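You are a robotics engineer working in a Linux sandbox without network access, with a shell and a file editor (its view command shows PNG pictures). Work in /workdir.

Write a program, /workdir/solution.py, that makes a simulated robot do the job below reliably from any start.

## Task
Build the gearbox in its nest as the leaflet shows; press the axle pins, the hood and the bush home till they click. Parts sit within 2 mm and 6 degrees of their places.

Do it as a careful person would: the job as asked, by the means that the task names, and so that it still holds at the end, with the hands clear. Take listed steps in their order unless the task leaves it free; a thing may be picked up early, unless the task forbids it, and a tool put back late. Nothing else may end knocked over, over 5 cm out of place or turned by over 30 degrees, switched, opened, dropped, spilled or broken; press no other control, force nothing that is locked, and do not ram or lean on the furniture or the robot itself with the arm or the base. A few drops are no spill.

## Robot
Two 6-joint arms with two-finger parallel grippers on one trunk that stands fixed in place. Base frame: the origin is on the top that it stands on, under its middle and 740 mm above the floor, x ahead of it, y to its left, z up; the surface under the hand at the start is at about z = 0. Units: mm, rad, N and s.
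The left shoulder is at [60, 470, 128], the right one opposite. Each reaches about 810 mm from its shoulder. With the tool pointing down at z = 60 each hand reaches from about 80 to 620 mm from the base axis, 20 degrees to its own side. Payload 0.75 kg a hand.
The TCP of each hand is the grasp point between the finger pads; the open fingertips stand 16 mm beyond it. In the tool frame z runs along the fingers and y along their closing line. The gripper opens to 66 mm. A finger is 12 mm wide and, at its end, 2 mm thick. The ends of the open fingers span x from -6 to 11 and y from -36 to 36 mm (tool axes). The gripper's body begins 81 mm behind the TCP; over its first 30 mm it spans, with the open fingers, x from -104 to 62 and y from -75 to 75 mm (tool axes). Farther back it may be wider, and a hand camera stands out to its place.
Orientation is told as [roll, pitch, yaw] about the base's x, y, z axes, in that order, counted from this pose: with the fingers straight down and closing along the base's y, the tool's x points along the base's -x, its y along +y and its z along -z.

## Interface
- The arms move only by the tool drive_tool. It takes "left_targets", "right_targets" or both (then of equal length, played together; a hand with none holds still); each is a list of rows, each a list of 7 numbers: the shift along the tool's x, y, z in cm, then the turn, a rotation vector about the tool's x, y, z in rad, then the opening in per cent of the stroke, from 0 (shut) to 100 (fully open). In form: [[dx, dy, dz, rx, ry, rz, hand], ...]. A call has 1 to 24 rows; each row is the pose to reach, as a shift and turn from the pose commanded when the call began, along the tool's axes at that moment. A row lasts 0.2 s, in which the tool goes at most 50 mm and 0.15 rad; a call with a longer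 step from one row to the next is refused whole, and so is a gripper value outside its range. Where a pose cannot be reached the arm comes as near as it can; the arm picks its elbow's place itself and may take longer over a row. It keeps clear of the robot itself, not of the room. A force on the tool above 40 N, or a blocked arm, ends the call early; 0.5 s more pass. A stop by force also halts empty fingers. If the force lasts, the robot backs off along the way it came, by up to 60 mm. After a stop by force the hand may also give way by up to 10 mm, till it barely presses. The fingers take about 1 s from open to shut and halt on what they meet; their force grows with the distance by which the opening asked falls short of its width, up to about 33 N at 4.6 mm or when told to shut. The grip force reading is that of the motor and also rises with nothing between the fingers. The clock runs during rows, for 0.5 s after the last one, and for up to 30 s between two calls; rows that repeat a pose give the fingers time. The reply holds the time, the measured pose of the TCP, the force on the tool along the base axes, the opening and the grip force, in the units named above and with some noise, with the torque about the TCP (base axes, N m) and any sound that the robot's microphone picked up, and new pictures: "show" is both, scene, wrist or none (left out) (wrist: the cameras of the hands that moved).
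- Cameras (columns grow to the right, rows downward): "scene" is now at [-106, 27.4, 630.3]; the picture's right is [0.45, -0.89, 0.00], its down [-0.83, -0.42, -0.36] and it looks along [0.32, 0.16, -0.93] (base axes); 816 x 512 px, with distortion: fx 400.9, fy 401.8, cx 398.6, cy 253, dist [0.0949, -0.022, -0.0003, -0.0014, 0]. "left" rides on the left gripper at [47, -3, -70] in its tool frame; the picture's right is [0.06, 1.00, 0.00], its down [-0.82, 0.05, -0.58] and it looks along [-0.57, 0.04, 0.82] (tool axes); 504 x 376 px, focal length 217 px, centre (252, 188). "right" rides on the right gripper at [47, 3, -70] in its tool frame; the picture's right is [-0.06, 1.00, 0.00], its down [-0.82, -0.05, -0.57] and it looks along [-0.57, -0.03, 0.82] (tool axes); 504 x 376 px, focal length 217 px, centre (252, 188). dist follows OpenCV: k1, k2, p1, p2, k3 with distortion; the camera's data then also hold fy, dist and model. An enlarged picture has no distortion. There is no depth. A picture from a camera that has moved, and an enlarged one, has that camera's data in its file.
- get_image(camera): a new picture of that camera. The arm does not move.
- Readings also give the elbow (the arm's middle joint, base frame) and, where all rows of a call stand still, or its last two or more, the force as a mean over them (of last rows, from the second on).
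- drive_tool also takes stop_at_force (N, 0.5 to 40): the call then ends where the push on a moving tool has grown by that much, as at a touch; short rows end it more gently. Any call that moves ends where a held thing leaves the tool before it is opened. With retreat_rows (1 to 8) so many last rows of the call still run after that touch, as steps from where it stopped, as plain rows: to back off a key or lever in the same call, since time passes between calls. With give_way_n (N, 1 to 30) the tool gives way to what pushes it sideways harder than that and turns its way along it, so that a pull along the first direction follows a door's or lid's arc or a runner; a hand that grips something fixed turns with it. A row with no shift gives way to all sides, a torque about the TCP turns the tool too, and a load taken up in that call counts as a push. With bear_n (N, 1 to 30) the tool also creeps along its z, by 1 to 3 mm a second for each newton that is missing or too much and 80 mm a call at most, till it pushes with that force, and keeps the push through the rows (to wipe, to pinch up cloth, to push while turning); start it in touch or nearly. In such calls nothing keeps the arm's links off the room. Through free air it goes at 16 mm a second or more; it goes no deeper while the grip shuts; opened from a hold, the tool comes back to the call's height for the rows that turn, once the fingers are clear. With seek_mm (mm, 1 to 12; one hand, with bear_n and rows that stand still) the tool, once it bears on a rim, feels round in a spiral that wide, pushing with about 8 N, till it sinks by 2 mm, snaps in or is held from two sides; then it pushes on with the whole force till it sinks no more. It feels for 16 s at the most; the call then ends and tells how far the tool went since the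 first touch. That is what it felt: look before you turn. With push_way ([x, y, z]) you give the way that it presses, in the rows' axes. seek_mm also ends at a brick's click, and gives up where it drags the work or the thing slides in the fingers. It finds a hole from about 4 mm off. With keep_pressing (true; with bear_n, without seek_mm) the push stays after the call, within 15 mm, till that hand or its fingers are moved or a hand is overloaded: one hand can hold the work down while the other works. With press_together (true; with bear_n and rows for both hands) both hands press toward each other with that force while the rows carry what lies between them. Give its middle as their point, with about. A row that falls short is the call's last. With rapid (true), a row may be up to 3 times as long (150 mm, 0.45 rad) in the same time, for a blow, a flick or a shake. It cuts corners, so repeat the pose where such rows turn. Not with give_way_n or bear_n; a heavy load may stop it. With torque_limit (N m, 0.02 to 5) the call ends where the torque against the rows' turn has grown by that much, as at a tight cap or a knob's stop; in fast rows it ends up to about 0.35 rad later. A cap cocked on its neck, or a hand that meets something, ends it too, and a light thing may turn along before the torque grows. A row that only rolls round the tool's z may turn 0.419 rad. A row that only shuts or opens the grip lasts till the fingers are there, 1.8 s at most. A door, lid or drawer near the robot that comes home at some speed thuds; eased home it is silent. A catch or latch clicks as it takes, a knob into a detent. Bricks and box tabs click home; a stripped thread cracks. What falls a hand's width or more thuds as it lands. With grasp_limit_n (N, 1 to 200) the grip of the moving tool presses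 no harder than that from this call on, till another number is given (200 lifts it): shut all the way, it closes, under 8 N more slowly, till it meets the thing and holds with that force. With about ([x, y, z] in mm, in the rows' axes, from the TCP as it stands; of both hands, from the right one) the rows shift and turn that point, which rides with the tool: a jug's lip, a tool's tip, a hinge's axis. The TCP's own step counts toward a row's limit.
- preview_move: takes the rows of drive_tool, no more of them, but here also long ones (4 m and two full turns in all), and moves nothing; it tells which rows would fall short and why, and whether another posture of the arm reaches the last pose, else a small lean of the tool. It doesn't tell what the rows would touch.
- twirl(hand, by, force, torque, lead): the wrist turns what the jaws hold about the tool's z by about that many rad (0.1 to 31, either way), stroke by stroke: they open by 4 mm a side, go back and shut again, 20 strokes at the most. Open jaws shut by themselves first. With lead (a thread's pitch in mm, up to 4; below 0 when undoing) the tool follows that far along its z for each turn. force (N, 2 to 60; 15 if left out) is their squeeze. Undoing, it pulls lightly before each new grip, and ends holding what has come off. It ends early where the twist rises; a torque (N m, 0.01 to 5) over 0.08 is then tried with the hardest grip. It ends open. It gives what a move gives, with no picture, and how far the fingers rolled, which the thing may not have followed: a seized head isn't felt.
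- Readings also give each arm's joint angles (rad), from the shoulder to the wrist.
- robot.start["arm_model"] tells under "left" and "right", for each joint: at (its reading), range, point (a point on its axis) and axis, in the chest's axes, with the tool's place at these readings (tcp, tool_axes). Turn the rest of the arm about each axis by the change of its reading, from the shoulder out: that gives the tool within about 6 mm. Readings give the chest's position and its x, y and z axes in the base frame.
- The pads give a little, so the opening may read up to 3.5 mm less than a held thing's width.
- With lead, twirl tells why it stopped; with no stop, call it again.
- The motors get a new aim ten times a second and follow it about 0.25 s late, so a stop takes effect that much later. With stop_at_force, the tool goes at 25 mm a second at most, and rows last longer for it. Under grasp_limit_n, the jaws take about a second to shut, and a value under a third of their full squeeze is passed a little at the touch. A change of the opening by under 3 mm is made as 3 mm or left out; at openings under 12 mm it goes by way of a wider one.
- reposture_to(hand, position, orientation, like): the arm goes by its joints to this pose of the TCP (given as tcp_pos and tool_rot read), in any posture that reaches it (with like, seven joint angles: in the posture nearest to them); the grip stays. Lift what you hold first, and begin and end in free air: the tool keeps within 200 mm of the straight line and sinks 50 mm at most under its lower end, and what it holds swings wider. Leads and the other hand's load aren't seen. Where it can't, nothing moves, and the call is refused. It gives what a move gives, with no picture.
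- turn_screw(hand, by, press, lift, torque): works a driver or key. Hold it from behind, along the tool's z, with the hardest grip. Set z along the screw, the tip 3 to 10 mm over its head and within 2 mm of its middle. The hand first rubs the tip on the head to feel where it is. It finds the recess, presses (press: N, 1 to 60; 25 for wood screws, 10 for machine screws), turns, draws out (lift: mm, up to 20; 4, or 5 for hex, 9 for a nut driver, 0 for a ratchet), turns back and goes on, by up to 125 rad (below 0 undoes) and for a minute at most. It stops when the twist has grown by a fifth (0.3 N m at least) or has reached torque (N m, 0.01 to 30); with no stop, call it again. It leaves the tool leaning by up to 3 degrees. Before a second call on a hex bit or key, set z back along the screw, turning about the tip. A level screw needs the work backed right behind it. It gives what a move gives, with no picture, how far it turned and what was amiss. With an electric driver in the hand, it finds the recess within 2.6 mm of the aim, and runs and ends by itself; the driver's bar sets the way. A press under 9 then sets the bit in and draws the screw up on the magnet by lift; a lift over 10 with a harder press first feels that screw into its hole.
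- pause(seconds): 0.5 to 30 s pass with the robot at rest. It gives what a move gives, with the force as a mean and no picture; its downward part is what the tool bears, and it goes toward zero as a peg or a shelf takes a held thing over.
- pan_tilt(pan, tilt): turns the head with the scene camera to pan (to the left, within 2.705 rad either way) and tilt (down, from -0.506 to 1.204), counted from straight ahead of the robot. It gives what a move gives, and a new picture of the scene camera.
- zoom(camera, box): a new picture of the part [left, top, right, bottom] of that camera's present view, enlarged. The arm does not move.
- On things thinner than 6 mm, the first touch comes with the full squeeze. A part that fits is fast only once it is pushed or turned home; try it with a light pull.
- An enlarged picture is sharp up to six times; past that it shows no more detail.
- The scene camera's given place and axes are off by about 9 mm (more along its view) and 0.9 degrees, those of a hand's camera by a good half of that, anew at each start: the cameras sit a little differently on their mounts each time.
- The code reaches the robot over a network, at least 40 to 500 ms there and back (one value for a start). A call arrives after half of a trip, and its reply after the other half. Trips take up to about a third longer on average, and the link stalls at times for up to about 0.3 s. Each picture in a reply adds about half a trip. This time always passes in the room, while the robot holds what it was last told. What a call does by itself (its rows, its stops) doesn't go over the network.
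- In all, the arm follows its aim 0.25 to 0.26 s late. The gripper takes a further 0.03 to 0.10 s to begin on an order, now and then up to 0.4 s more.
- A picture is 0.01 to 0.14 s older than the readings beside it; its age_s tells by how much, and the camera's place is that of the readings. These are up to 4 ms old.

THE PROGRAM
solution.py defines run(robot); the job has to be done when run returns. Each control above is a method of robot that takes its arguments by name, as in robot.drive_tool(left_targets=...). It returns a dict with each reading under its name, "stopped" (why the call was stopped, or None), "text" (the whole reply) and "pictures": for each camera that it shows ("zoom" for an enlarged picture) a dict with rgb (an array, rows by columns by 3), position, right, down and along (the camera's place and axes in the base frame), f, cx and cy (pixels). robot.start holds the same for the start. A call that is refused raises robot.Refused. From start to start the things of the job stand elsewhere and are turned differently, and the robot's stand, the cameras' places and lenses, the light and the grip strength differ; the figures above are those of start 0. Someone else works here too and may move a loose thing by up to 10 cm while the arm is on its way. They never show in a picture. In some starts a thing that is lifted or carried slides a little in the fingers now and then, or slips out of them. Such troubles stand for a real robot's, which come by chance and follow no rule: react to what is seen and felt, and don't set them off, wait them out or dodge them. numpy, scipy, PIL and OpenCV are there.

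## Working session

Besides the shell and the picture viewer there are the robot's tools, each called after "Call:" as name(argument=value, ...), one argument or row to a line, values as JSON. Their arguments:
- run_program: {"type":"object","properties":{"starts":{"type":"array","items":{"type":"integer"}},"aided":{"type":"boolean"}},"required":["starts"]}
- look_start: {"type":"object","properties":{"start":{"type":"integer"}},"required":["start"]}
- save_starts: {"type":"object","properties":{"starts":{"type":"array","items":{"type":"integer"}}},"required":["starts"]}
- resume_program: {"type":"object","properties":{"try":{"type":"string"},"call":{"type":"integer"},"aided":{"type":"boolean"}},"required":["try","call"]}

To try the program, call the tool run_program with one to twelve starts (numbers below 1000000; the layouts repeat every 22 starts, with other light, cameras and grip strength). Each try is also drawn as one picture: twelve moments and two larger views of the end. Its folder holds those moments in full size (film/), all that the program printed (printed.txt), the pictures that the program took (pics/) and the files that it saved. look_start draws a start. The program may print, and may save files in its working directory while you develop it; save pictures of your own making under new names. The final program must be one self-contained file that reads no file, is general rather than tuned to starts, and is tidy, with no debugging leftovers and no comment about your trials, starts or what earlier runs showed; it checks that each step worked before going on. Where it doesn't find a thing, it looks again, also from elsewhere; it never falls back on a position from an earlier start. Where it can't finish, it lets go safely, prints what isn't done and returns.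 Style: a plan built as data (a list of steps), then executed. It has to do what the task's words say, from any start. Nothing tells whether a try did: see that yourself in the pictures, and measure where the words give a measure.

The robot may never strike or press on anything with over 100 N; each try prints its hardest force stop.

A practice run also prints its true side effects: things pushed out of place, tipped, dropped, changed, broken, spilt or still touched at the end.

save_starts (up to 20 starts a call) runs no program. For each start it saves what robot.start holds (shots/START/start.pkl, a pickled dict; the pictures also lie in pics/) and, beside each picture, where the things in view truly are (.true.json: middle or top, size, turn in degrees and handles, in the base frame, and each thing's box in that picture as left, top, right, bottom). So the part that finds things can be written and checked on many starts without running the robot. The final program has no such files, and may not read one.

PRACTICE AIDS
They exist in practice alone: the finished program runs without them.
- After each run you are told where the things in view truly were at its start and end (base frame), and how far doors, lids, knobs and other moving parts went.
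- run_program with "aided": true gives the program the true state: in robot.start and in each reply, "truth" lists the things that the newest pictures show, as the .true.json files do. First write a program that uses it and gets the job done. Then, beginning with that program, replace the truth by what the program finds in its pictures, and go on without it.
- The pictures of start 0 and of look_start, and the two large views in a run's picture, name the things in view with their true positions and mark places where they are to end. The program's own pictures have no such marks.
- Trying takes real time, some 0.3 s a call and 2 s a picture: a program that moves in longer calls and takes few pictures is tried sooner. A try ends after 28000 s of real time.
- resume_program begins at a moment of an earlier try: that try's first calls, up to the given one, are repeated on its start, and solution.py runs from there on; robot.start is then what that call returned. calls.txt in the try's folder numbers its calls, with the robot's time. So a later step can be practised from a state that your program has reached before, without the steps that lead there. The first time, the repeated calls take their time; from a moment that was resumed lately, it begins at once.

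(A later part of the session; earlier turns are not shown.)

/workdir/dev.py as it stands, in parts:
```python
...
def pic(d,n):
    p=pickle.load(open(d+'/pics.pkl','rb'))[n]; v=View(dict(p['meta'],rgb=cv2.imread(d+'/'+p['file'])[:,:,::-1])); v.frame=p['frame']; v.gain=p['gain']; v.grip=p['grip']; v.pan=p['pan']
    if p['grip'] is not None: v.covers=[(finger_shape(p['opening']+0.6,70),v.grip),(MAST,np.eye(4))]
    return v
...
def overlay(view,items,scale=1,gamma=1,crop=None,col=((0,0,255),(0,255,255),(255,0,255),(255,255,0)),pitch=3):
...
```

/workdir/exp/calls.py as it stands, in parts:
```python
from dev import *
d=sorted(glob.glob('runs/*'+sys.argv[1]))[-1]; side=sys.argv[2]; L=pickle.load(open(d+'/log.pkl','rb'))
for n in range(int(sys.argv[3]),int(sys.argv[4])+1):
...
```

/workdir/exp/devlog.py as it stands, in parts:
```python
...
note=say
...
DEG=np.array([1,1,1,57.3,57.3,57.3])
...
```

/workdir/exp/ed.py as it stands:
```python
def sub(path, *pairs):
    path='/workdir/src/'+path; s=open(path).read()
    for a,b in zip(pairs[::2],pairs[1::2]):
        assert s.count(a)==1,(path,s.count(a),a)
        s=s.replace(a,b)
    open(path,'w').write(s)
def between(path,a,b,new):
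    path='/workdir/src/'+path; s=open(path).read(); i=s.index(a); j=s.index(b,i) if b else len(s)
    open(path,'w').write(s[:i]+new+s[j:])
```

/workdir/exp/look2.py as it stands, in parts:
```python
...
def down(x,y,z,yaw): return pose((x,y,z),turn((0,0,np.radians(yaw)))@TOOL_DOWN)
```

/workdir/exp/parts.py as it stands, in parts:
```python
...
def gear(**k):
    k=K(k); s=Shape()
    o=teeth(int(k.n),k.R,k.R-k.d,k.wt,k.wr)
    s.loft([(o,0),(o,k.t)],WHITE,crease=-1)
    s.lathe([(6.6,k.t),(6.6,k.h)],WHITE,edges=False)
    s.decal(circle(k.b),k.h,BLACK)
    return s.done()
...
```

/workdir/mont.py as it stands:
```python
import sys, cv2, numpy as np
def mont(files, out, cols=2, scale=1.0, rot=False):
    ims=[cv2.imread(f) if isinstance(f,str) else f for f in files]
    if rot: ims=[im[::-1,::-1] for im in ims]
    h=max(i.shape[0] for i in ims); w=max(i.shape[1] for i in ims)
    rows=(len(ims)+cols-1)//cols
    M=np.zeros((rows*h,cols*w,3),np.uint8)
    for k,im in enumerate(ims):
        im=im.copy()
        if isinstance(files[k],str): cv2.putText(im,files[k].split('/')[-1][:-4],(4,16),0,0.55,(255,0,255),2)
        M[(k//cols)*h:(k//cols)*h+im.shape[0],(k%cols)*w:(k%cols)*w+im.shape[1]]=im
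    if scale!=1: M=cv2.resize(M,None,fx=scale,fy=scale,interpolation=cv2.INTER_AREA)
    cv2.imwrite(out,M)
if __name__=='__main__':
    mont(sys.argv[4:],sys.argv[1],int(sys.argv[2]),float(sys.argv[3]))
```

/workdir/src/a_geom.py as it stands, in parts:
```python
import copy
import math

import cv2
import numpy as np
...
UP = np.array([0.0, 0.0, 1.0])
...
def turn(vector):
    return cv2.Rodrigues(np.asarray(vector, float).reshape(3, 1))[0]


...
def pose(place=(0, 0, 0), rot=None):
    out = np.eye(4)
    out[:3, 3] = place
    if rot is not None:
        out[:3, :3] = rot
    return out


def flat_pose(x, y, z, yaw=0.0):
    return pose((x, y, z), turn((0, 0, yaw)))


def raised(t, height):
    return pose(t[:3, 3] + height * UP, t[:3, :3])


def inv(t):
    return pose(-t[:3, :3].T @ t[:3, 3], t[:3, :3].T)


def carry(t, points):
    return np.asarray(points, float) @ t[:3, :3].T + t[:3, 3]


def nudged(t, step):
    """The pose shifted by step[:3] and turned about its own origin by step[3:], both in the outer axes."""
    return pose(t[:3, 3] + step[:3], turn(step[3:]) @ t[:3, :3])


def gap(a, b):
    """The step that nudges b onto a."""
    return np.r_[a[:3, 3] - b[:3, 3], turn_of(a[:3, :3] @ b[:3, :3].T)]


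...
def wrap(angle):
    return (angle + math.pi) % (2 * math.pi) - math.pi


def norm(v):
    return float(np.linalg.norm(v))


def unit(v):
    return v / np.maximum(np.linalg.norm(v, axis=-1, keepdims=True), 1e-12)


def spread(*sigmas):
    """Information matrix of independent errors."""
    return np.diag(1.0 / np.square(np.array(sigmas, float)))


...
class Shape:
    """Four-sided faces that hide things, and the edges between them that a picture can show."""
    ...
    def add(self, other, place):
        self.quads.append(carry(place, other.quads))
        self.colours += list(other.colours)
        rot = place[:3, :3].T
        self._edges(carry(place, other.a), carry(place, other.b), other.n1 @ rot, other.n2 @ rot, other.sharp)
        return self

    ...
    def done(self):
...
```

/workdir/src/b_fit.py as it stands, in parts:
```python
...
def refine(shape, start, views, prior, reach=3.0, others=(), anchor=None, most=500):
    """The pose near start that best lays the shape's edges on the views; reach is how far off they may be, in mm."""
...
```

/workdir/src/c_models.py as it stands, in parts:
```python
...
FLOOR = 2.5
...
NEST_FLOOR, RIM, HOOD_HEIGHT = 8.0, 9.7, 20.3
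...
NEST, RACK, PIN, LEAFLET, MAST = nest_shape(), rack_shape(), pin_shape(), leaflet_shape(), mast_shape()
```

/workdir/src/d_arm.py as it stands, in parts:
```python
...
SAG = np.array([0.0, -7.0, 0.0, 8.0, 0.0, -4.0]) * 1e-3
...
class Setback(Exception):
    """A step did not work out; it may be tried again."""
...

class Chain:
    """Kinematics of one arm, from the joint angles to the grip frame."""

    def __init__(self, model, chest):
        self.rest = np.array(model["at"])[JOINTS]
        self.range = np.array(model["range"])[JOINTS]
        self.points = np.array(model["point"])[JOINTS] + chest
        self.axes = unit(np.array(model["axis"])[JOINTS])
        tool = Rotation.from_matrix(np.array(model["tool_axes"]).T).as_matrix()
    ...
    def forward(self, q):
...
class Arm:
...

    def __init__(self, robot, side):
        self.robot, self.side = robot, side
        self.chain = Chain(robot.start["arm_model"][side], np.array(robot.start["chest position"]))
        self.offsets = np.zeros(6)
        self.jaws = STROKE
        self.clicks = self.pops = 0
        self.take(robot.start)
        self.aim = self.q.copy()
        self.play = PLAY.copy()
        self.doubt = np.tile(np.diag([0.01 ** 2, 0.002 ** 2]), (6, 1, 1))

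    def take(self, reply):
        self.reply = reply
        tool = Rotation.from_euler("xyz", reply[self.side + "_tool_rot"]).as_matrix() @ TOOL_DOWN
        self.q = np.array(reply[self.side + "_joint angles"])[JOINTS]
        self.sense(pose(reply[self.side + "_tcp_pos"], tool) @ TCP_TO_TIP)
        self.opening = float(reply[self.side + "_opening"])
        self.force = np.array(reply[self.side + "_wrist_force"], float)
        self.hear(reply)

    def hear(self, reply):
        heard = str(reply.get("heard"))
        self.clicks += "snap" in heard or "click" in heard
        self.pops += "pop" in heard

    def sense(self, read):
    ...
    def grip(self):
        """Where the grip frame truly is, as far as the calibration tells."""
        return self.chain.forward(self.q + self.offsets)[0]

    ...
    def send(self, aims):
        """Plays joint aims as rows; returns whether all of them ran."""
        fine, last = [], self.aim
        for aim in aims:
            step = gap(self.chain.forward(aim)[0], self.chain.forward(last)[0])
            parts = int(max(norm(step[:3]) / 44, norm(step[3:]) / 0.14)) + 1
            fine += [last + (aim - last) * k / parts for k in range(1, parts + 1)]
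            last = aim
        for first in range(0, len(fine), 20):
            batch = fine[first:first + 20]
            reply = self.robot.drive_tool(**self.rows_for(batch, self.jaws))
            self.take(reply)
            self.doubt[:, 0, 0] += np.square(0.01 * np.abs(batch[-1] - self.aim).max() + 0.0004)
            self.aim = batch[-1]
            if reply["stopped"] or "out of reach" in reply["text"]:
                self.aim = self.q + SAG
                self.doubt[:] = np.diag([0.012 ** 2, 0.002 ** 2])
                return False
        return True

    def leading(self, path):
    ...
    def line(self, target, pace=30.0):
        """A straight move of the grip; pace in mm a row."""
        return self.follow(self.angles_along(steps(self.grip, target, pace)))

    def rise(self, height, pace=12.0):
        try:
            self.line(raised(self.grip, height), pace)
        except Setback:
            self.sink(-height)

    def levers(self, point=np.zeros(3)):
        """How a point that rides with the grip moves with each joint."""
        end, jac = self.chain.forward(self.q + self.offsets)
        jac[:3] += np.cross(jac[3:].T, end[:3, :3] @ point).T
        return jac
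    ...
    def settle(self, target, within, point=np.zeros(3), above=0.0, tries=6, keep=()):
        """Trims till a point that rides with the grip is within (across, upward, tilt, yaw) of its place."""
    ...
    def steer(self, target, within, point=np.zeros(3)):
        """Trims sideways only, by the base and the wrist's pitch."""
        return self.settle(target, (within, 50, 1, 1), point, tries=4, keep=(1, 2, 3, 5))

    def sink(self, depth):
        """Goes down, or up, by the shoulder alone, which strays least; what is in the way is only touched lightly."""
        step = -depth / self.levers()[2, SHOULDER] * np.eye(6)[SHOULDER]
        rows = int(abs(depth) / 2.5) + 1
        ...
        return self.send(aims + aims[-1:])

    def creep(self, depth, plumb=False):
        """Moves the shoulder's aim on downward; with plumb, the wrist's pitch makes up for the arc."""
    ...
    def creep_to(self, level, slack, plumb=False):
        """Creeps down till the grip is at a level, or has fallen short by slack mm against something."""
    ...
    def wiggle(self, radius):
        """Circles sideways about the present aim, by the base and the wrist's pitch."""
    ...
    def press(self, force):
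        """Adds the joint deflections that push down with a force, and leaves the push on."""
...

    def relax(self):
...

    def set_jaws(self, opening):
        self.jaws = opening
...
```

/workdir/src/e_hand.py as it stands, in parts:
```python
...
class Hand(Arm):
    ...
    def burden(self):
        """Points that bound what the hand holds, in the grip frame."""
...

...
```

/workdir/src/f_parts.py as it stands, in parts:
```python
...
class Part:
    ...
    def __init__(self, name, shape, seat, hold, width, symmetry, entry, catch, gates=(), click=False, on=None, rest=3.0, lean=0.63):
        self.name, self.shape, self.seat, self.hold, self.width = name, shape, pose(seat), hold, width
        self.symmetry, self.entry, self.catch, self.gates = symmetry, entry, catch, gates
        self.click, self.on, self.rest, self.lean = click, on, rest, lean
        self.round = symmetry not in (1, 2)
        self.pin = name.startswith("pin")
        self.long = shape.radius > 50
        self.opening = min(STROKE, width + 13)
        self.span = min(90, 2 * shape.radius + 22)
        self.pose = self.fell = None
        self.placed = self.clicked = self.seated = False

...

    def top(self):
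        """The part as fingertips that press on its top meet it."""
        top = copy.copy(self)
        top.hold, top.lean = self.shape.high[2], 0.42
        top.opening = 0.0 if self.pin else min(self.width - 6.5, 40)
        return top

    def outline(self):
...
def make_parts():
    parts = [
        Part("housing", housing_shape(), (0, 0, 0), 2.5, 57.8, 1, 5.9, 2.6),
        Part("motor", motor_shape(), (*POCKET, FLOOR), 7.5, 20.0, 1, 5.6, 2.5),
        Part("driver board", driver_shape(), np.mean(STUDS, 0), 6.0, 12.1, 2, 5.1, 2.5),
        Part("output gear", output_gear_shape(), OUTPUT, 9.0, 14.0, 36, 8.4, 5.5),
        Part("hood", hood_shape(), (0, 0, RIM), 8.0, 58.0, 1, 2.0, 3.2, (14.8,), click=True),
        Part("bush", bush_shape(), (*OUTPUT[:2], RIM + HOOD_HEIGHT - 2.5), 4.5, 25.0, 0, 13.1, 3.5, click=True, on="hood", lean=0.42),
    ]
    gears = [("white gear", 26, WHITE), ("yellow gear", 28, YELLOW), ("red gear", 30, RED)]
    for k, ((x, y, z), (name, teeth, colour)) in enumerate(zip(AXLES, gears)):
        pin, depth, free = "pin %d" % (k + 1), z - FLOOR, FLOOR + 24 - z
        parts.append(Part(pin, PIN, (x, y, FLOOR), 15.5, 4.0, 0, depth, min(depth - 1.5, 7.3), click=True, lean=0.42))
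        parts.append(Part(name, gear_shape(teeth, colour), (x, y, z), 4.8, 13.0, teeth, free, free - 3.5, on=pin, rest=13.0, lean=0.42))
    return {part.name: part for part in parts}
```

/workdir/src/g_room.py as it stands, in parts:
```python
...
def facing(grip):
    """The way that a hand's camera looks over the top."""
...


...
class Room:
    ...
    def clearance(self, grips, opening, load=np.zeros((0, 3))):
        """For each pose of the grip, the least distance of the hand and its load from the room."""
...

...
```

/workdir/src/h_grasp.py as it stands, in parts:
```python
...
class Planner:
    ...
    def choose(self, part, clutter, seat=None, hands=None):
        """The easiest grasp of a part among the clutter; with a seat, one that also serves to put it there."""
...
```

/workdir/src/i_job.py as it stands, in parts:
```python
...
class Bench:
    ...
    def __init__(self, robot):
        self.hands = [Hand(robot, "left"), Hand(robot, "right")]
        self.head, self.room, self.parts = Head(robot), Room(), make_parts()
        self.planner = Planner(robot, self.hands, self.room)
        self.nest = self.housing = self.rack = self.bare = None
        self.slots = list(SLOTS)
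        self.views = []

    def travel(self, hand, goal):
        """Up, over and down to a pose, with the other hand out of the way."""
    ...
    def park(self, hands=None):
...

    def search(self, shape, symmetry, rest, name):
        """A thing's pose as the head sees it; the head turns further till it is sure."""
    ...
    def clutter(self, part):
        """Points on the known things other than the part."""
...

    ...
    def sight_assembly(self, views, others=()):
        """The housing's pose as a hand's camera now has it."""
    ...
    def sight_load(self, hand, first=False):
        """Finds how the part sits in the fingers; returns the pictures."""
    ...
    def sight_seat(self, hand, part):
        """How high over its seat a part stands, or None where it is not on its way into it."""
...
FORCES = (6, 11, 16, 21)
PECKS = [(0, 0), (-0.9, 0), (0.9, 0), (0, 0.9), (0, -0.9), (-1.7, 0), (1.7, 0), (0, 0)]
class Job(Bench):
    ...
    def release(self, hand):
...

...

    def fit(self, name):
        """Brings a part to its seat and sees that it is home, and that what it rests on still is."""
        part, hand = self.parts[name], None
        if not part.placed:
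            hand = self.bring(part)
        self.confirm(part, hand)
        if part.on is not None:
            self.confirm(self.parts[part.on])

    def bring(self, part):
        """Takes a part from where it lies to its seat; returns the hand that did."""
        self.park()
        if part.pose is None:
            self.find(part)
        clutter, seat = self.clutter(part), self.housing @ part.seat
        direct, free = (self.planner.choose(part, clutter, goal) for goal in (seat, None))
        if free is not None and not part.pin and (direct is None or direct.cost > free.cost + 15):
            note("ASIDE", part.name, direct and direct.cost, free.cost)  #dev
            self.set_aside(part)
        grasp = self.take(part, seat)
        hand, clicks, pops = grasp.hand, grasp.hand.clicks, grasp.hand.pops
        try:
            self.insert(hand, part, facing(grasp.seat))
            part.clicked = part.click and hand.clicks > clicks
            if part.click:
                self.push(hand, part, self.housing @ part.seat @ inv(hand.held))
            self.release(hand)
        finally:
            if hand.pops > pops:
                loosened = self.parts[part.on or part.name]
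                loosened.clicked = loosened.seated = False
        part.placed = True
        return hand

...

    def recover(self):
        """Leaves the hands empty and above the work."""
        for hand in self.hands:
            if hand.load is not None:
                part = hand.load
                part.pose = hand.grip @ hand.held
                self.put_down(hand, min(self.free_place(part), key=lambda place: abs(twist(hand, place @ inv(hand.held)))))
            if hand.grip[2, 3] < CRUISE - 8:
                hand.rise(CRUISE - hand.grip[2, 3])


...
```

```bash
cd /workdir && for s in 90 91 92; do echo ---- $s; grep -v "settle\|creep\|plan\|held\|again\|sight\|shut\|search" runs/025_start$s/out.txt | cut -c1-130 | sed -n '/set the housing/,/white gear on/p' | head -75; done
```

```text
---- 90
== set the housing into the nest call 52 clock 69.4
  asm 0.64 819 [ 0.18  0.03 -0.14 -0.29  0.01 -0.04]
  hover [ 0.11  0.48  7.86  0.02  0.08 -0.  ] entry 5.9 (0, 0)
  sunk [ 0.03  0.01  3.16 -0.27  0.03 -0.  ] [-0.4 -1.5  2.4]
  down [ 0.13  0.16 -0.03 -0.79  0.03  0.11] [  0.4 -15.9   4.9]
  asm 0.66 1000 [-0.06  0.16 -0.11 -0.01  0.02 -0.05]
  seat 0.56 1000 [ 0.07  0.65 -0.01 -0.25  0.67  0.18] pic 49
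== press the first axle pin home call 93 clock 126.3
  asm 0.52 873 [-0.25 -0.42  0.1  -0.04  0.29  0.04]
  hover [-0.08 -0.08  3.15  0.89 -0.41  0.  ] entry 4.05 (0, 0)
  sunk [ 0.02 -0.17  2.95  0.89 -0.41  0.  ] [-0.3  6.8  7.1]
  down [ 0.13 -0.17  2.85  0.89 -0.41 -0.11] [ 0.1  4.5 11.5]
  wiggled [ 0.55 -1.03  0.15  0.92 -0.3  -0.  ] [-1.   1.3 14.4]
   ! 145 drive_tool None snap []
  press 6 [ 0.51 -1.19 -0.7   0.92  0.1  -0.07] [ 0.7 -6.3 17.8]
== press the second axle pin home call 149 clock 176.1
  asm 0.5 803 [-0.19 -1.85 -0.06 -0.07 -0.07 -0.32]
  hover [-0.02  0.42  9.16  0.09 -0.14 -0.  ] entry 8.8 (0, 0)
  sunk [ 0.17 -0.7   7.97  0.03 -0.14 -0.01] [-0.5  3.6  9.3]
  asm 0.51 823 [-0.37 -1.76 -0.07 -0.1   0.02 -0.28]
  hover [0.02 0.08 8.82 0.4  0.09 0.  ] entry 8.8 (-0.9, 0)
  sunk [ 0.88  0.77  6.62  0.92 -0.02  0.  ] [1.  7.7 2.7]
  down [0.92 0.76 3.52 1.21 0.1  0.  ] [ 0.4 10.   8.6]
  press 6 [ 0.87 -0.68  0.54  1.5   0.19 -0.16] [ 0.9 -3.5  8.8]
   ! 199 drive_tool None snap []
  press 11 [ 0.98  0.09 -1.36  1.68  0.19 -0.28] [ 0.9 -2.2 16.6]
== press the third axle pin home call 203 clock 230.8
  asm 0.54 772 [-0.37 -0.89 -0.38 -0.04  0.07 -0.32]
  hover [-0.65 -0.38 14.04  0.61 -0.3  -0.11] entry 13.45 (0, 0)
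  sunk [-0.55 -0.07 12.44  0.78 -0.3  -0.11] [-0.3  6.8  5.3]
  down [-0.55 -0.37 12.34  0.78 -0.3  -0.11] [ 0.1  5.3 15.2]
  wiggled [-0.56 -1.54 12.14  0.67 -0.3  -0.12] [-1.1  5.9 16.6]
  wiggled [-0.59 -3.08 11.33  0.55 -0.07 -0.06] [ 0.8  7.  17.7]
  asm 0.56 783 [-0.33 -1.12 -0.51 -0.09 -0.03 -0.16]
  hover [-0.04  1.07 12.3   0.46 -0.08  0.06] entry 13.45 (-0.9, 0)
  sunk [ 0.16  1.79 10.57  0.81 -0.08  0.06] [-0.6  4.7  1.7]
  down [ 0.06  1.59 10.57  0.8  -0.08  0.06] [-1.   7.1 10.4]
  wiggled [-0.06 -0.42 10.6   0.46 -0.08 -0.06] [-0.9  7.9 12.8]
  wiggled [ 0.18 -3.35  9.74  0.06 -0.03  0.09] [-0.6  9.8 13.2]
  asm 0.58 814 [-0.42 -1.78  0.15  0.03  0.1  -0.36]
  hover [-0.27 -1.66 14.78 -0.2  -0.22  0.35] entry 13.45 (0.9, 0)
  sunk [-0.61 -0.53 10.92  0.32 -0.11  0.25] [-0.9  2.4  3.7]
  down [ 1.04 -1.55  3.71  0.72 -0.09  0.52] [-0.7  6.   5.5]
  press 6 [ 0.87 -2.52  2.13  1.03  0.11  0.01] [-0.4 -5.4 11.6]
  press 11 [ 1.07 -1.22 -0.2   1.32  0.21 -0.03] [ -0.6 -10.9  18.2]
  press 16 [ 1.25 -0.   -2.74  1.6   0.59  0.24] [ -2.1 -15.1  29.9]
  asm 0.54 861 [-0.54 -0.96  0.09 -0.18  0.14 -0.28]
  seat 0.68 70 [ 0.04  0.08  1.55 -0.25  0.11  0.13] pic 99
  asm 0.51 652 [-0.13 -0.83 -0.71  0.02  0.21 -0.21]
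   ! 304 drive_tool None snap []
  press 6 [ 0.43  0.16  1.3   0.4  -0.35 -0.1 ] [ 0.3 -2.3 15.2]
== lay the motor into its pocket call 306 clock 349.6
ASIDE motor None 0.03
SETBACK the motor slipped out of the fingers
SETBACK the motor is not where it was
SETBACK the motor is not where it was
SETBACK the motor is not where it was
SETBACK the motor is not where it was
== end call 509 cpu 68.53
---- 91
== set the housing into the nest call 54 clock 81.5
  asm 0.58 574 [-0.18  0.   -0.9  -0.01 -0.43  0.1 ]
  hover [ 0.28 -0.52  5.53 -0.83  0.55 -0.26] entry 5.9 (0, 0)
  sunk [-0.26 -1.34  3.34 -1.17  0.7  -0.04] [-0.5 -7.3  2. ]
  down [-0.25 -0.35  0.94 -1.17  0.7   0.07] [ -2.3 -12.    6.4]
  asm 0.65 1000 [ 0.26  0.16 -0.61  0.07  0.13 -0.01]
  seat 0.61 1000 [ 0.38  0.58 -0.08 -0.12  0.46  0.15] pic 51
== press the first axle pin home call 95 clock 146.1
  asm 0.6 754 [-0.36  0.04 -0.21 -0.09  0.72 -0.09]
  hover [-0.22 -0.41  2.75  0.62 -0.68 -0.01] entry 4.05 (0, 0)
  sunk [ 0.2  -0.05  1.68  0.85 -0.67 -0.  ] [-1.3  5.1  4.6]
  down [ 0.46 -0.63  0.37  0.86 -0.67 -0.01] [-1.6  6.2 11. ]
   ! 155 drive_tool None snap []
  press 6 [-0.1  -0.47 -0.79  0.81  0.06 -0.05] [ 1.1 -6.2 17.9]
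== press the second axle pin home call 159 clock 212.3
  asm 0.56 754 [-0.42 -0.12 -0.48 -0.12 -0.07 -0.02]
  hover [ 0.32  0.47  9.27  0.56  0.49 -0.15] entry 8.8 (0, 0)
  sunk [ 0.41  0.04  6.26  0.62  0.53 -0.19] [-2.   9.7  2.7]
  down [ 0.44  0.04  4.06  0.73  0.57 -0.2 ] [-0.7  0.9 11.1]
  press 6 [ 0.07 -0.12  2.65  0.58  0.62 -0.14] [ 1.  -6.9 15.6]
  press 11 [-0.17  0.44  1.14  0.65  0.41 -0.39] [ 0.5 -6.8 21.1]
  press 16 [-0.76  2.45 -6.22  1.48  0.45 -0.52] [ 0.6 -6.5 19.5]
  asm 0.6 724 [-0.7  -0.43  0.09 -0.48  0.05 -0.08]
  seat 0.74 89 [ 0.    0.07  4.81 -0.02  0.15  0.01] pic 89
  asm 0.47 667 [-0.57 -0.12 -0.44 -0.1  -0.2  -0.13]
  press 6 [-1.25  0.88  3.16  0.61  0.36  0.2 ] [ 1.2 -6.5 12. ]
  press 11 [-1.12  1.31  1.16  0.62  0.38  0.16] [ 2.  -8.2 20.7]
   ! 224 drive_tool None snap []
  press 16 [-1.58  1.22 -0.54  0.61  0.39  0.19] [ 1.6 -9.5 31.8]
== press the third axle pin home call 226 clock 297.4
  asm 0.57 760 [-0.76 -0.28 -0.25 -0.2  -0.21 -0.35]
  hover [-0.7  -0.   13.06  0.29  0.24  0.07] entry 13.45 (0, 0)
  sunk [-0.77  0.04 12.67  0.37  0.5  -0.04] [-1.2  6.8  7.5]
  asm 0.58 742 [-0.45 -0.2  -0.09 -0.14 -0.22 -0.32]
  hover [-0.49  1.25 12.97  0.64  0.2   0.03] entry 13.45 (-0.9, 0)
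  sunk [-0.23  1.41 12.32  0.77  0.12  0.04] [-0.6 -0.1  6.9]
  down [-0.33  1.16 12.17  0.64  0.21  0.01] [ 0.7  0.9 13. ]
  wiggled [ 0.31 -0.74 11.92  0.32  0.13 -0.08] [-2.5  8.9 11.3]
  wiggled [ 1.24 -4.45 10.73 -0.21  0.05  0.09] [ 0.3 -2.4 15.3]
  asm 0.6 696 [-0.86 -0.5  -0.09 -0.19 -0.08 -0.39]
  hover [ 0.34 -1.39 15.63 -0.56 -0.1  -0.07] entry 13.45 (0.9, 0)
  sunk [ 0.37 -1.93 15.52 -0.78 -0.16 -0.1 ] [-1.8  5.1  4.1]
  asm 0.7 662 [-0.97 -1.18  0.95 -0.23 -0.05 -0.29]
  hover [ 1.42  0.5  13.13  0.3  -0.45  0.15] entry 13.45 (0, 0.9)
  sunk [ 1.22  0.76 10.52  0.52 -0.36  0.14] [-1.7  5.4  4. ]
  down [ 1.2  -0.35  5.67  0.76 -0.3  -0.  ] [-1.7  3.5 10.6]
  press 6 [ 0.05 -0.52  5.03  0.77 -0.32 -0.34] [ 0.  -4.5 11.7]
   ! 314 drive_tool None snap []
  press 11 [-0.44  0.89  0.18  1.13 -0.34 -0.33] [  1.7 -11.4  19.1]
== lay the motor into its pocket call 318 clock 410.5
  asm 0.55 771 [-0.63 -0.19 -0.04  0.17 -0.08 -0.09]
  hover [-0.34  0.1   5.2  -0.53  0.34  0.28] entry 5.6 (0, 0)
  sunk [-0.49 -0.88  2.7  -0.93  0.45  0.28] [-1.7 -6.1  1.2]
  down [-0.14 -0.61  0.1  -1.22  0.56  0.22] [ -1.9 -10.7   5.4]
  asm 0.57 912 [-0.02 -0.21 -0.19  0.1   0.22  0.01]
  seat 0.76 604 [ 0.25 -0.07  0.85  0.15 -0.08 -0.13] pic 115
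== set the driver board on its studs call 356 clock 454.8
  asm 0.61 899 [-0.09 -0.2   0.4  -0.39  0.36 -0.01]
  hover [-0.15  0.01  6.24 -0.02  0.3   0.27] entry 5.1 (0, 0)
  sunk [-0.17 -0.75  2.96 -0.36  0.34  0.26] [-1.4 -2.9  3.6]
  down [-0.37 -0.14 -0.63 -0.54  0.34  0.25] [ 0.7  3.8 16.4]
  asm 0.64 978 [ 0.39 -0.01  0.42 -0.33  0.41 -0.11]
  seat 0.85 404 [ 0.2   0.66 -1.84  0.73 -0.44  0.38] pic 125
== put the white gear on its pin call 406 clock 514.0
---- 92
== set the housing into the nest call 53 clock 71.0
  asm 0.57 826 [ 0.49  0.08 -0.31 -0.29  0.19 -0.05]
  hover [ 0.28 -0.33  6.22 -0.66 -0.18  0.31] entry 5.9 (0, 0)
  sunk [ 0.43 -0.69  2.83 -0.95 -0.29  0.3 ] [ -0.9 -11.5   1.2]
  down [ 0.05 -0.29 -0.14 -1.07 -0.06  0.19] [ -1.5 -11.2   9.1]
  asm 0.66 1000 [ 0.18 -0.04 -0.44 -0.15 -0.04 -0.01]
  seat 0.59 1000 [ 0.13  0.67 -0.08 -0.21  0.32  0.15] pic 50
== press the first axle pin home call 92 clock 127.6
  asm 0.54 771 [-0.11 -0.2   0.11 -0.08  0.42 -0.09]
  hover [-0.09 -0.51  4.69  0.01 -0.38  0.22] entry 4.05 (0, 0)
  sunk [ 0.11  0.18  2.62  0.3  -0.37  0.28] [-0.5  2.9  5.3]
  down [ 0.41 -0.06 -0.24  0.53 -0.41  0.27] [-1.4  7.9  9.7]
   ! 148 drive_tool None snap []
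  press 6 [ 0.23 -0.13 -1.12  0.62 -0.04  0.19] [ 1.  -5.5 13.5]
== press the second axle pin home call 152 clock 180.9
  asm 0.5 730 [ 0.16 -0.61 -0.2  -0.18 -0.12 -0.35]
  hover [ 0.14  0.38  8.89  0.94  0.02 -0.01] entry 8.8 (0, 0)
  sunk [ 0.82 -0.74  7.67  0.72 -0.04 -0.03] [ 0.6 -0.2  5.1]
  down [ 1.   -1.07  3.81  0.97 -0.08  0.08] [-0.8 12.9  7.4]
   ! 188 drive_tool None snap []
  press 6 [ 0.91 -0.68 -0.84  1.1  -0.2  -0.4 ] [ 0.8 -3.2  8. ]
== press the third axle pin home call 192 clock 222.2
  asm 0.62 708 [-0.   -0.66 -0.11 -0.03  0.15 -0.43]
  hover [-0.26 -0.67 14.48  0.08 -0.33  0.23] entry 13.45 (0, 0)
  sunk [-0.1  -1.25 12.48  0.08 -0.32  0.21] [ 0.1 -0.9  8. ]
  asm 0.64 710 [ 0.02 -0.54 -0.   -0.01  0.13 -0.35]
  hover [ 0.38  0.69 13.2   0.49  0.46  0.13] entry 13.45 (-0.9, 0)
  sunk [ 0.7   0.92 11.03  0.68  0.41  0.12] [-1.9  4.5  2.6]
  down [0.71 0.03 3.88 1.1  0.44 0.1 ] [-0.5  4.5  8.6]
  press 6 [ 0.8  -0.55  2.8   1.08  0.58 -0.26] [ 1.6 -5.8 11.7]
   ! 246 drive_tool None snap []
  press 11 [ 0.43  0.14 -1.47  1.18  0.63 -0.18] [ 1.9 -6.  16.5]
== lay the motor into its pocket call 250 clock 282.8
  asm 0.56 735 [ 0.14  0.26 -0.22 -0.07 -0.2  -0.2 ]
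  hover [ 0.03  0.6   7.38 -0.12  0.18  0.44] entry 5.6 (0, 0)
  sunk [ 0.18 -0.54  5.13 -0.52  0.29  0.42] [-0.2 -5.6  9.3]
  hover [ 0.2  -0.97  5.36 -0.81  0.19  0.22] entry 5.6 (-0.9, 0)
  sunk [-0.14 -1.68  1.31 -1.21  0.31  0.19] [ 0.  -6.1  1. ]
  down [-0.05 -1.68  0.91 -1.21  0.31  0.08] [-0.2 -0.6  9.5]
  asm 0.57 880 [ 0.08  0.23 -0.36 -0.1  -0.05 -0.04]
  seat 0.78 616 [-0.11 -0.25  0.53  1.47 -0.26  0.31] pic 105
== set the driver board on its studs call 300 clock 338.8
  asm 0.52 894 [ 0.13 -0.66 -0.29  0.26  0.01  0.05]
  hover [ 0.28  0.02  4.13 -0.67 -0.    0.08] entry 5.1 (0, 0)
  sunk [ 0.11 -0.01  2.54 -0.78 -0.06  0.08] [-0.4 -3.2  1.8]
  down [ 0.51  0.32  0.57 -1.01 -0.06  0.08] [ -1.  -13.7   6.8]
  asm 0.55 959 [ 0.04 -0.33 -0.28  0.   -0.41 -0.29]
  seat 0.79 435 [ 0.51  0.78 -0.14  0.07  0.15  0.59] pic 115
== put the white gear on its pin call 337 clock 376.4
```

```bash
cd /workdir && grep -n "held\|hover\|==" runs/025_start91/out.txt | sed -n 5,30p | cut -c1-110; cat > /tmp/t.py <<'E'
from dev import *
d='runs/025_start91'; F=pickle.load(open(d+'/fits.pkl','rb')); parts=make_parts()
ims=[]
for f in F:
    if f['tag']=='held' and f['views'][-1][0] in (87,101,103,107):
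        n=f['views'][-1][0]; v=pic(d,n); vs=[pic(d,n-1),v]
        A=Shape().add(NEST,pose(-NEST_FLOOR*UP)).add(parts['housing'].shape,np.eye(4)).done()
        H=[T for g in F if g['tag']=='seat' for k,T in g['items'] if k=='assembly'][0]
        fit=refine(A,H,vs,spread(1,1,.4,.004,.004,.01),2.5,[(PIN,f['items'][0][1])])
        fit=refine(parts['housing'].shape,fit.pose,vs,spread(0.4, 0.4, 0.15, 0.002, 0.002, 0.006),1,[(PIN,f['items'][0][1])])
        ims.append(overlay(v,[(PIN,f['items'][0][1]),(parts['housing'].shape,fit.pose)],1.5,0.5,pitch=5))
mont(ims,'v/a.png',2)
E
./r /tmp/t.py
```

```text
35:  held 0.63 1000 [ 0.63 -0.11 -0.49 -0.42  0.17 -0.06] pic 47
39:  held 0.61 1000 [-0.07  0.01  0.02 -0.16 -0.1  -0.  ] pic 49
49:  hover [ 0.28 -0.52  5.53 -0.83  0.55 -0.26] entry 5.9 (0, 0)
58:== press the first axle pin home call 95 clock 146.1
71:  held 0.69 74 [-0.99 -0.    0.17  0.24  0.62 -0.  ] pic 77
75:  held 0.71 76 [-0.1  -0.02  0.28  0.08  0.17 -0.  ] pic 79
86:  hover [-0.22 -0.41  2.75  0.62 -0.68 -0.01] entry 4.05 (0, 0)
96:== press the second axle pin home call 159 clock 212.3
105:  held 0.7 65 [-0.44 -0.03  0.62  0.24  1.29 -0.  ] pic 85
110:  held 0.67 61 [-0.05  0.03  0.2   0.06  0.13 -0.  ] pic 87
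121:  hover [ 0.32  0.47  9.27  0.56  0.49 -0.15] entry 8.8 (0, 0)
150:== press the third axle pin home call 226 clock 297.4
161:  held 0.72 64 [-0.27  0.12  0.07 -0.11  1.41  0.  ] pic 97
164:  held 0.7 63 [-0.03 -0.03 -0.02  0.14 -0.07  0.  ] pic 99
177:  hover [-0.7  -0.   13.06  0.29  0.24  0.07] entry 13.45 (0, 0)
182:  held 0.72 65 [ 0.01 -0.09  0.06  0.2   0.09 -0.  ] pic 101
194:  hover [-0.49  1.25 12.97  0.64  0.2   0.03] entry 13.45 (-0.9, 0)
206:  held 0.59 108 [ 6.6  -0.29 -4.34  0.41 15.54  0.04] pic 103
216:  hover [ 0.34 -1.39 15.63 -0.56 -0.1  -0.07] entry 13.45 (0.9, 0)
221:  held 0.64 90 [-0.56  0.29  1.27 -0.56  0.48  0.  ] pic 105
233:  hover [ 1.42  0.5  13.13  0.3  -0.45  0.15] entry 13.45 (0, 0.9)
244:== lay the motor into its pocket call 318 clock 410.5
253:  held 0.71 699 [ 0.03 -0.25 -0.1   0.39 -0.07 -0.34] pic 111
257:  held 0.71 699 [-0.01 -0.01  0.01  0.04 -0.02 -0.1 ] pic 113
264:  hover [-0.34  0.1   5.2  -0.53  0.34  0.28] entry 5.6 (0, 0)
272:== set the driver board on its studs call 356 clock 454.8
```

View /workdir/v/a.png

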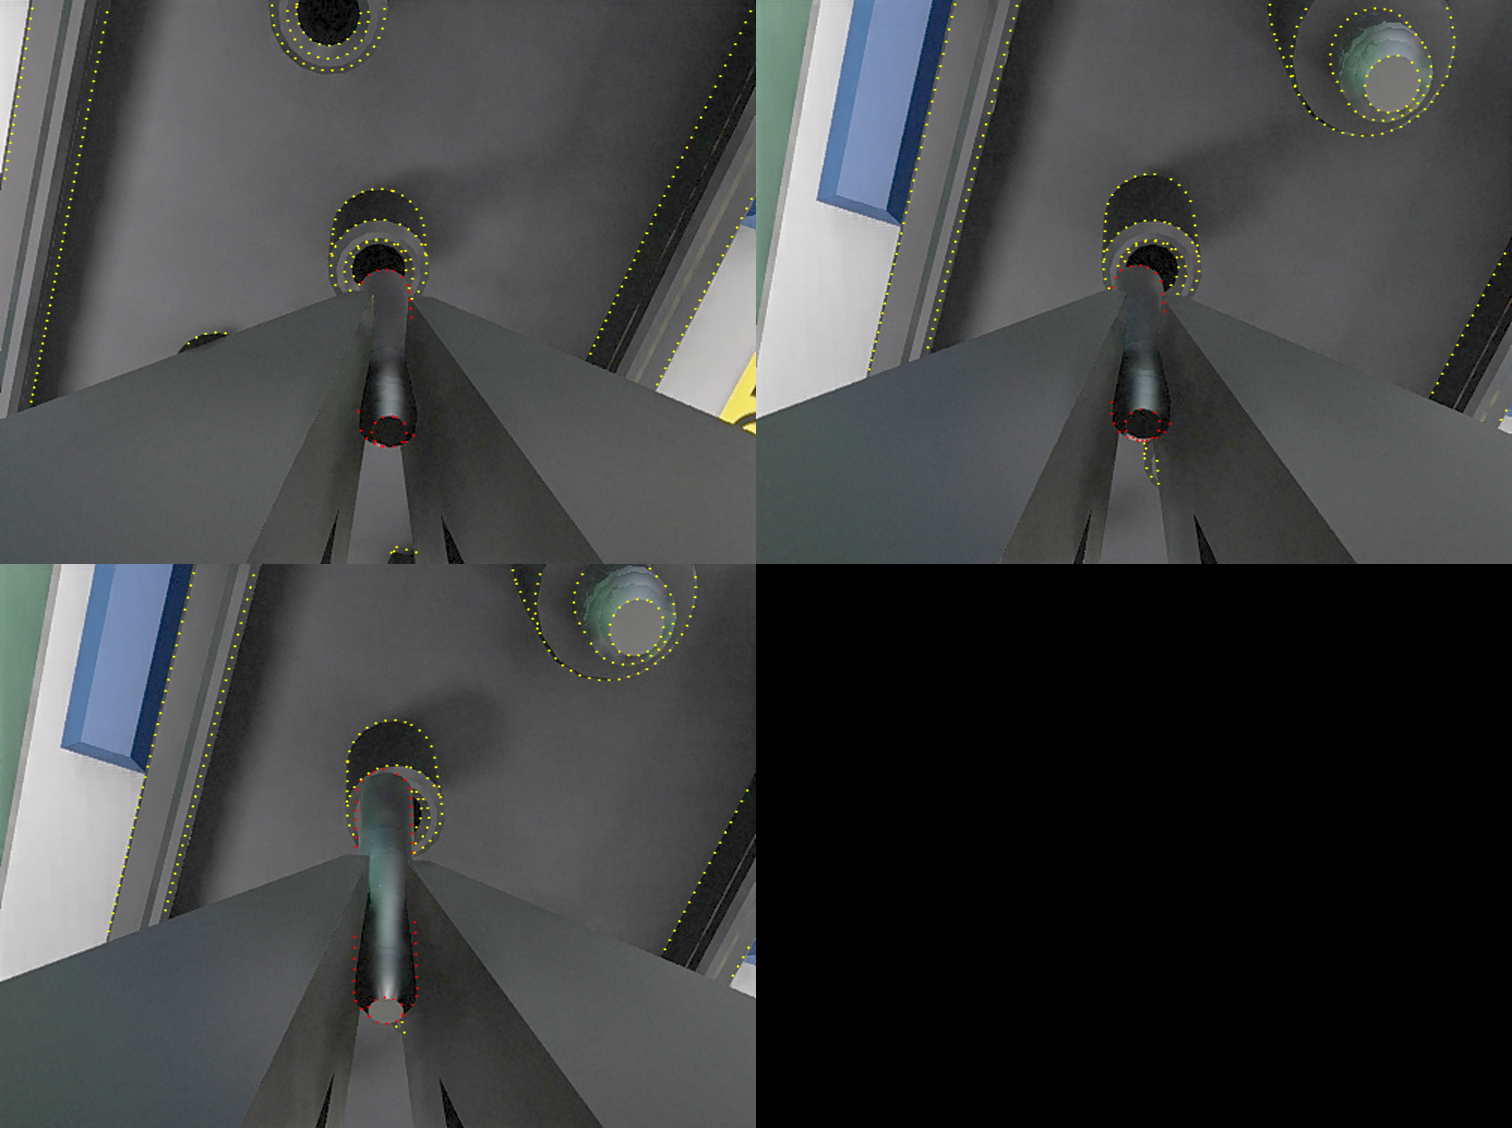

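```bash
cd /workdir && cat > /tmp/t.py <<'E'
from dev import *
L=pickle.load(open('runs/025_start88/log.pkl','rb'))
print(L[439]['r']['text'][:700]); print(np.round(L[439]['args']['left_targets'],2)); print(L[439]['r']['clock']-L[438]['r']['clock'],L[438]['r']['clock']-L[437]['r']['clock'])
print(np.round(L[441]['args']['left_targets'],2))
print(repr(L[445]['r']['heard']), [l for l in L[445]['r']['text'].split('\n') if 'pop' in l])
for d in sorted(glob.glob('runs/02[2-5]*')):
    for n,e in enumerate(pickle.load(open(d+'/log.pkl','rb'))):
        if e['call']=='drive_tool' and ('out of reach' in e['r']['text'] or e['r']['stopped']): print(d,n+1,len(list(e['args'].values())[0]),e['r']['text'].split('\n')[0][:260])
E
./r /tmp/t.py; ls -la --time-style=full-iso runs/025_start91/{p000.jpg,p002.jpg,log.pkl} runs/025_start88/log.pkl 2>&1 | cut -c30-
```

```text
clock: 522.1
left_tcp_pos: [64.4, -55.1, 53.8]
left_tool_rot: [-0.027, -0.01, -1.052]
left_wrist_force: [0.3, 0.9, 32.8]
left_torque: [0.05, 0.0, 0.01]
left_opening: 0.0
left_finger_force: 25.9
left_joint angles: [1.555, 0.658, 0.0, 1.168, 0.019, 1.295, 0.496]
left_elbow: [64.0, 239.0, 329.0]
left hand out of reach, approached as far as the arm can: row 3 (row 3: the arm would meet the robot's body; short by 5.0 mm and 0.017 rad)
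right_tcp_pos: [306.6, -293.9, 219.5]
right_tool_rot: [-0.013, -0.021, 0.612]
right_wrist_force: [0.1, 0.3, 0.0]
right_torque: [0.02, -0.01, -0.03]
right_opening: 15.8
right_finger_force: 0.0
right_joint angles: [0.628, -0.199, 0.0, 1.819, -0.012, 1.501, 0.016]
righ
[[ 0.07  0.03  0.28 -0.    0.   -0.    0.  ]
 [ 0.14  0.07  0.56 -0.    0.01 -0.    0.  ]
 [ 0.21  0.11  0.84 -0.01  0.01 -0.    0.  ]
 [ 0.28  0.14  1.11 -0.01  0.02 -0.    0.  ]
 [ 0.28  0.14  1.11 -0.01  0.02 -0.    0.  ]
 [ 0.28  0.14  1.11 -0.01  0.02 -0.    0.  ]]
1.1000000000000227 1.7999999999999545
[[-0.15 -0.15 -2.15  0.01 -0.02  0.    0.  ]
 [-0.12 -0.17 -3.15  0.01 -0.02  0.    0.  ]
 [-0.1  -0.19 -4.16  0.01 -0.02  0.    0.  ]
 [-0.1  -0.19 -4.16  0.01 -0.02  0.    0.  ]
 [ 0.01 -0.09 -3.01  0.    0.    0.    0.  ]]
'pop, thud' ['heard: pop, thud']
runs/024_start66 170 8 clock: 216.6
runs/024_start66 171 7 clock: 218.3
runs/025_start88 408 6 clock: 476.7
runs/025_start88 440 6 clock: 522.1
runs/025_start90 343 20 clock: 371.3
tart91/p000.jpg': No such file or directory
tart91/p002.jpg': No such file or directory
82 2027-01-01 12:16:26.410875968 +0000 runs/025_start88/log.pkl
42 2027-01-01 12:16:49.102876925 +0000 runs/025_start91/log.pkl
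```

```bash
cd /workdir && cat > /tmp/p.py <<'E'
from ed import *
sub('a_geom.py','import math\n','import math\nimport re\n')
sub('d_arm.py',
'''class Chain:''','''class Ear:
    """Counts the catches that are heard to take, and those heard to let go."""

    def __init__(self):
        self.clicks = self.pops = 0

    def hear(self, reply):
        heard = str(reply.get("heard"))
        self.clicks += heard.count("snap") + heard.count("click")
        self.pops += heard.count("pop")


class Chain:''',
'''    def __init__(self, robot, side):
        self.robot, self.side = robot, side
''','''    def __init__(self, robot, side, ear):
        self.robot, self.side, self.ear = robot, side, ear
''',
'''        self.clicks = self.pops = 0
        self.take(robot.start)''','''        self.take(robot.start)''',
'''        self.hear(reply)

    def hear(self, reply):
        heard = str(reply.get("heard"))
        self.clicks += "snap" in heard or "click" in heard
        self.pops += "pop" in heard
''','''        self.ear.hear(reply)
''',
'''            self.aim = batch[-1]
            if reply["stopped"] or "out of reach" in reply["text"]:
                self.aim = self.q + SAG
                self.doubt[:] = np.diag([0.012 ** 2, 0.002 ** 2])
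                return False
        return True
''','''            short = re.search(r"out of reach.*?row (\\d+).*?short by ([\\d.]+)", reply["text"])
            if reply["stopped"]:
                self.aim = self.q.copy()
            elif short:
                before, last = ([self.aim] + batch)[int(short[1]) - 1:int(short[1]) + 1]
                step = norm(gap(self.chain.forward(last)[0], self.chain.forward(before)[0])[:3])
                self.aim = last + (before - last) * min(float(short[2]) / (step + 0.1), 1)
            else:
                self.aim = batch[-1]
                continue
            self.doubt[:] = np.diag([0.012 ** 2, 0.002 ** 2])
            return False
        return True
''',
'''    def rise(self, height, pace=12.0):
        try:
            self.line(raised(self.grip, height), pace)
        except Setback:
            self.sink(-height)
''','''    def rise(self, height, pace=12.0):
        goal = raised(self.grip, height)
        for _ in range(3):
            try:
                self.line(goal, pace)
            except Setback:
                self.sink(self.grip[2, 3] - goal[2, 3])
            if self.grip[2, 3] > goal[2, 3] - 7:
                return
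''')
sub('e_hand.py','''    def __init__(self, robot, side):
        super().__init__(robot, side)''','''    def __init__(self, robot, side, ear):
        super().__init__(robot, side, ear)''','        self.hear(reply)\n','        self.ear.hear(reply)\n')
sub('f_parts.py','''    def top(self):
        """The part as fingertips that press on its top meet it."""
        top = copy.copy(self)
        top.hold, top.lean = self.shape.high[2], 0.42
        top.opening = 0.0 if self.pin else min(self.width - 6.5, 40)
        return top
''','''    def top(self, pinched):
        """The part as fingertips meet it that press on its top, or pinch it just below."""
        top = copy.copy(self)
        top.hold, top.lean = self.shape.high[2] - pinched, 0.42
        top.opening = self.opening - 4 if pinched else 0.0 if self.pin else min(self.width - 6.5, 40)
        return top
''',
'''        self.round = symmetry not in (1, 2)
''','''        self.round, self.gear = symmetry not in (1, 2), symmetry > 2
''',
'OUTPUT, 9.0, 14.0, 36, 8.4, 5.5)','OUTPUT, 9.0, 14.0, 36, 8.4, 4.5)')
sub('i_job.py','''        self.hands = [Hand(robot, "left"), Hand(robot, "right")]
''','''        self.ear = Ear()
        self.hands = [Hand(robot, "left", self.ear), Hand(robot, "right", self.ear)]
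''')
between('i_job.py','    def fit(self, name):','    def bring(self, part):','''    def fit(self, name):
        """Brings a part to its seat and sees that it is home, and that all before it still are."""
        part, hand = self.parts[name], None
        if not part.placed:
            hand = self.bring(part)
        self.confirm(part, hand)
        self.secure(part)

''')
between('i_job.py','''        hand, clicks, pops = grasp.hand''','    def recover(self):','''        hand, clicks = grasp.hand, self.ear.clicks
        self.insert(hand, part, facing(grasp.seat))
        part.clicked = part.click and self.ear.clicks > clicks
        if part.click:
            self.push(hand, part, self.housing @ part.seat @ inv(hand.held))
        self.release(hand)
        part.placed = True
        return hand

    def confirm(self, part, hand=None):
        """Looks at a part in its seat, and presses it down where it has not clicked or stands proud."""
        for attempt in range(3):
            if part.seated or part.clicked:
                break
            hand = hand or self.hover(part, 0.0, 30).hand
            height = self.sight_seat(hand, part)
            if height is None:
                part.placed, part.pose, part.fell = False, None, (self.housing @ part.seat)[:3, 3]
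                raise Setback("the %s is not in its seat" % part.name)
            if height < (2.0 if not part.click else 0.7 if attempt == 2 else -np.inf):
                break
            if attempt == 2:
                part.placed, part.pose = part.pin, raised(self.housing @ part.seat, height)
                raise Setback("the %s does not go home" % part.name)
            hand = self.press_on(part, max(height, 0.0))
        part.pose, part.seated = self.housing @ part.seat, True

    def secure(self, last):
        """Presses parts home again for as long as fewer catches are heard to hold than have clicked."""
        clicked = [part for part in self.parts.values() if part.clicked]
        suspects = [part for part in clicked if not (part.pin and self.parts["hood"].seated)]
        suspects.sort(key=lambda part: (part.name != last.on, part is not last))
        for part in suspects:
            room = min([7.0] + [24 - 2.5 + FLOOR - gear.seat[2, 3] - gear.shape.high[2] for gear in self.parts.values() if gear.on == part.name and gear.seated])
            for pinched in (room, 0) if part.pin and room > 2.5 else (0,):
                if self.ear.clicks - self.ear.pops < len(clicked):
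                    note("SECURE", part.name, pinched)  #dev
                    self.press_on(part, 0.0, pinched)
        self.ear.clicks, self.ear.pops = len(clicked), 0

    def insert(self, hand, part, yaw):
        """Lowers the held part into its seat as far as it goes without force; a gear only till it can slide down."""
        housing = self.housing

        def goal(height, yaw=None):
            if part.symmetry != 1:
                angle = wrap((facing(hand.grip) if yaw is None else yaw) - facing(housing @ part.seat @ inv(hand.held)))
                part.seat = part.seat @ flat_pose(0, 0, 0, angle if part.round else math.pi * round(angle / math.pi))
            return raised(housing @ part.seat, height) @ inv(hand.held)

        def left():
            return gap(hand.grip @ hand.held, housing @ part.seat)

        def level(height):
            return hand.grip[2, 3] - left()[2] + height

        def look(first=False):
            views = self.sight_load(hand, first)
            return self.sight_assembly(views, [(part.shape, hand.grip @ hand.held)])

        above = goal(max(part.entry, *part.gates, 0) + 9, yaw)
        above[:2, 3] += unit(above[:2, 3]) * max(0, 9 - self.room.clearance([above], hand.opening, hand.burden())[0])
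        self.travel(hand, above)
        housing = look(True)
        within = (1.2, 1.8, 0.022, 0.03 if part.round else 0.012)
        for gate in part.gates:
            hand.settle(goal(gate + 3.5), within, hand.held[:3, 3])
            hand.line(goal(part.entry + 5.5), pace=4)
        for peck in PECKS:
            hand.settle(goal(part.entry), within, hand.held[:3, 3], 5.5)
            hand.creep(max(left()[2] - part.entry - 3, 0.5))
            housing = look()
            aside = turn((0, 0, facing(hand.grip)))[:, :2] @ peck
            hand.steer(nudged(goal(part.entry - 0.5), np.r_[aside, 0, 0, 0]), 0.35, hand.held[:3, 3])
            note("  hover", left() * DEG, "entry", part.entry, peck)  #dev
            hand.creep_to(level(part.entry - (4.5 if part.gear else 3.2)), 5.5)
            note("  sunk", left() * DEG, hand.force)  #dev
            if part.gear and left()[2] < part.catch:
                return
            if left()[2] < max(part.entry - (2.2 if part.round else 1), part.catch):
                hand.creep_to(level(part.catch - 1 if part.gear else -3), 3, plumb=True)
                note("  down", left() * DEG, hand.force)  #dev
                for radius in (0.8, 1.5)[:1 if part.round else 2]:
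                    if left()[2] > (part.catch if part.click or part.gear else 1.2):
                        hand.wiggle(radius)
                        hand.creep_to(level(-3), 1, plumb=True)
                        note("  wiggled", left() * DEG, hand.force)  #dev
                if left()[2] < part.catch:
                    return
            hand.relax()
            hand.sink(left()[2] - part.entry - 5.5)
            if part.pin:
                housing = look()
        raise Setback("the %s does not enter its seat" % part.name)

    def push(self, hand, part, home, again=False):
        """Presses harder and harder till the part clicks; home is where the grip will then be."""
        clicks, start = self.ear.clicks, hand.grip
        for force in FORCES if part.click else FORCES[:1]:
            if (part.clicked and not again) or self.ear.clicks > clicks:
                break
            if gap(hand.grip, home)[2] < -3 or norm(gap(hand.grip, start)[:2]) > 3.5:
                break
            hand.press(force)
            note("  press", force, gap(hand.grip, home) * DEG, hand.force)  #dev
        part.clicked |= part.click and self.ear.clicks > clicks

    def hover(self, part, height, above, pinched=0.0):
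        """Brings fingertips over the top of a part that stands so high over its seat; returns their grasp."""
        top = part.top(pinched)
        top.pose = raised(self.housing @ part.seat, height)
        self.park()
        grasp = self.planner.choose(top, self.clutter(part))
        if grasp is None:
            raise Setback("no hand can press on the %s" % part.name)
        grasp.hand.jaws = top.opening
        self.travel(grasp.hand, raised(top.pose @ grasp.pick, above + pinched))
        return grasp

    def press_on(self, part, height, pinched=0.0):
        """Pushes a part home with the fingertips on its top, or pinching it so deep; returns the hand that did."""
        grasp = self.hover(part, height, 12, pinched)
        hand, where, caught = grasp.hand, raised(self.housing @ part.seat, height), self.ear.clicks - self.ear.pops
        views = [hand.look(), hand.look(carry(where, part.shape.middle), part.span)]
        home = self.sight_assembly(views, [(part.shape, where)]) @ part.seat @ grasp.pick
        hand.settle(raised(home, height), (1.2, 1.8, 0.04, 0.1), above=6 + pinched)
        hand.creep(3)
        hand.steer(raised(home, height), 0.4)
        hand.creep_to(home[2, 3] + (height + 0.5 if pinched else -3), 4)
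        if pinched:
            hand.steer(raised(home, height), 0.3)
            hand.set_jaws(0)
        if self.ear.clicks - self.ear.pops <= caught:
            self.push(hand, part, home, again=True)
        part.clicked |= part.click and self.ear.clicks - self.ear.pops > caught
        hand.relax()
        if pinched:
            hand.set_jaws(part.width + 8)
        hand.rise(30)
        return hand

''')
E
./r /tmp/p.py && ./build exp/devlog.py
```

```text
(no output)
```

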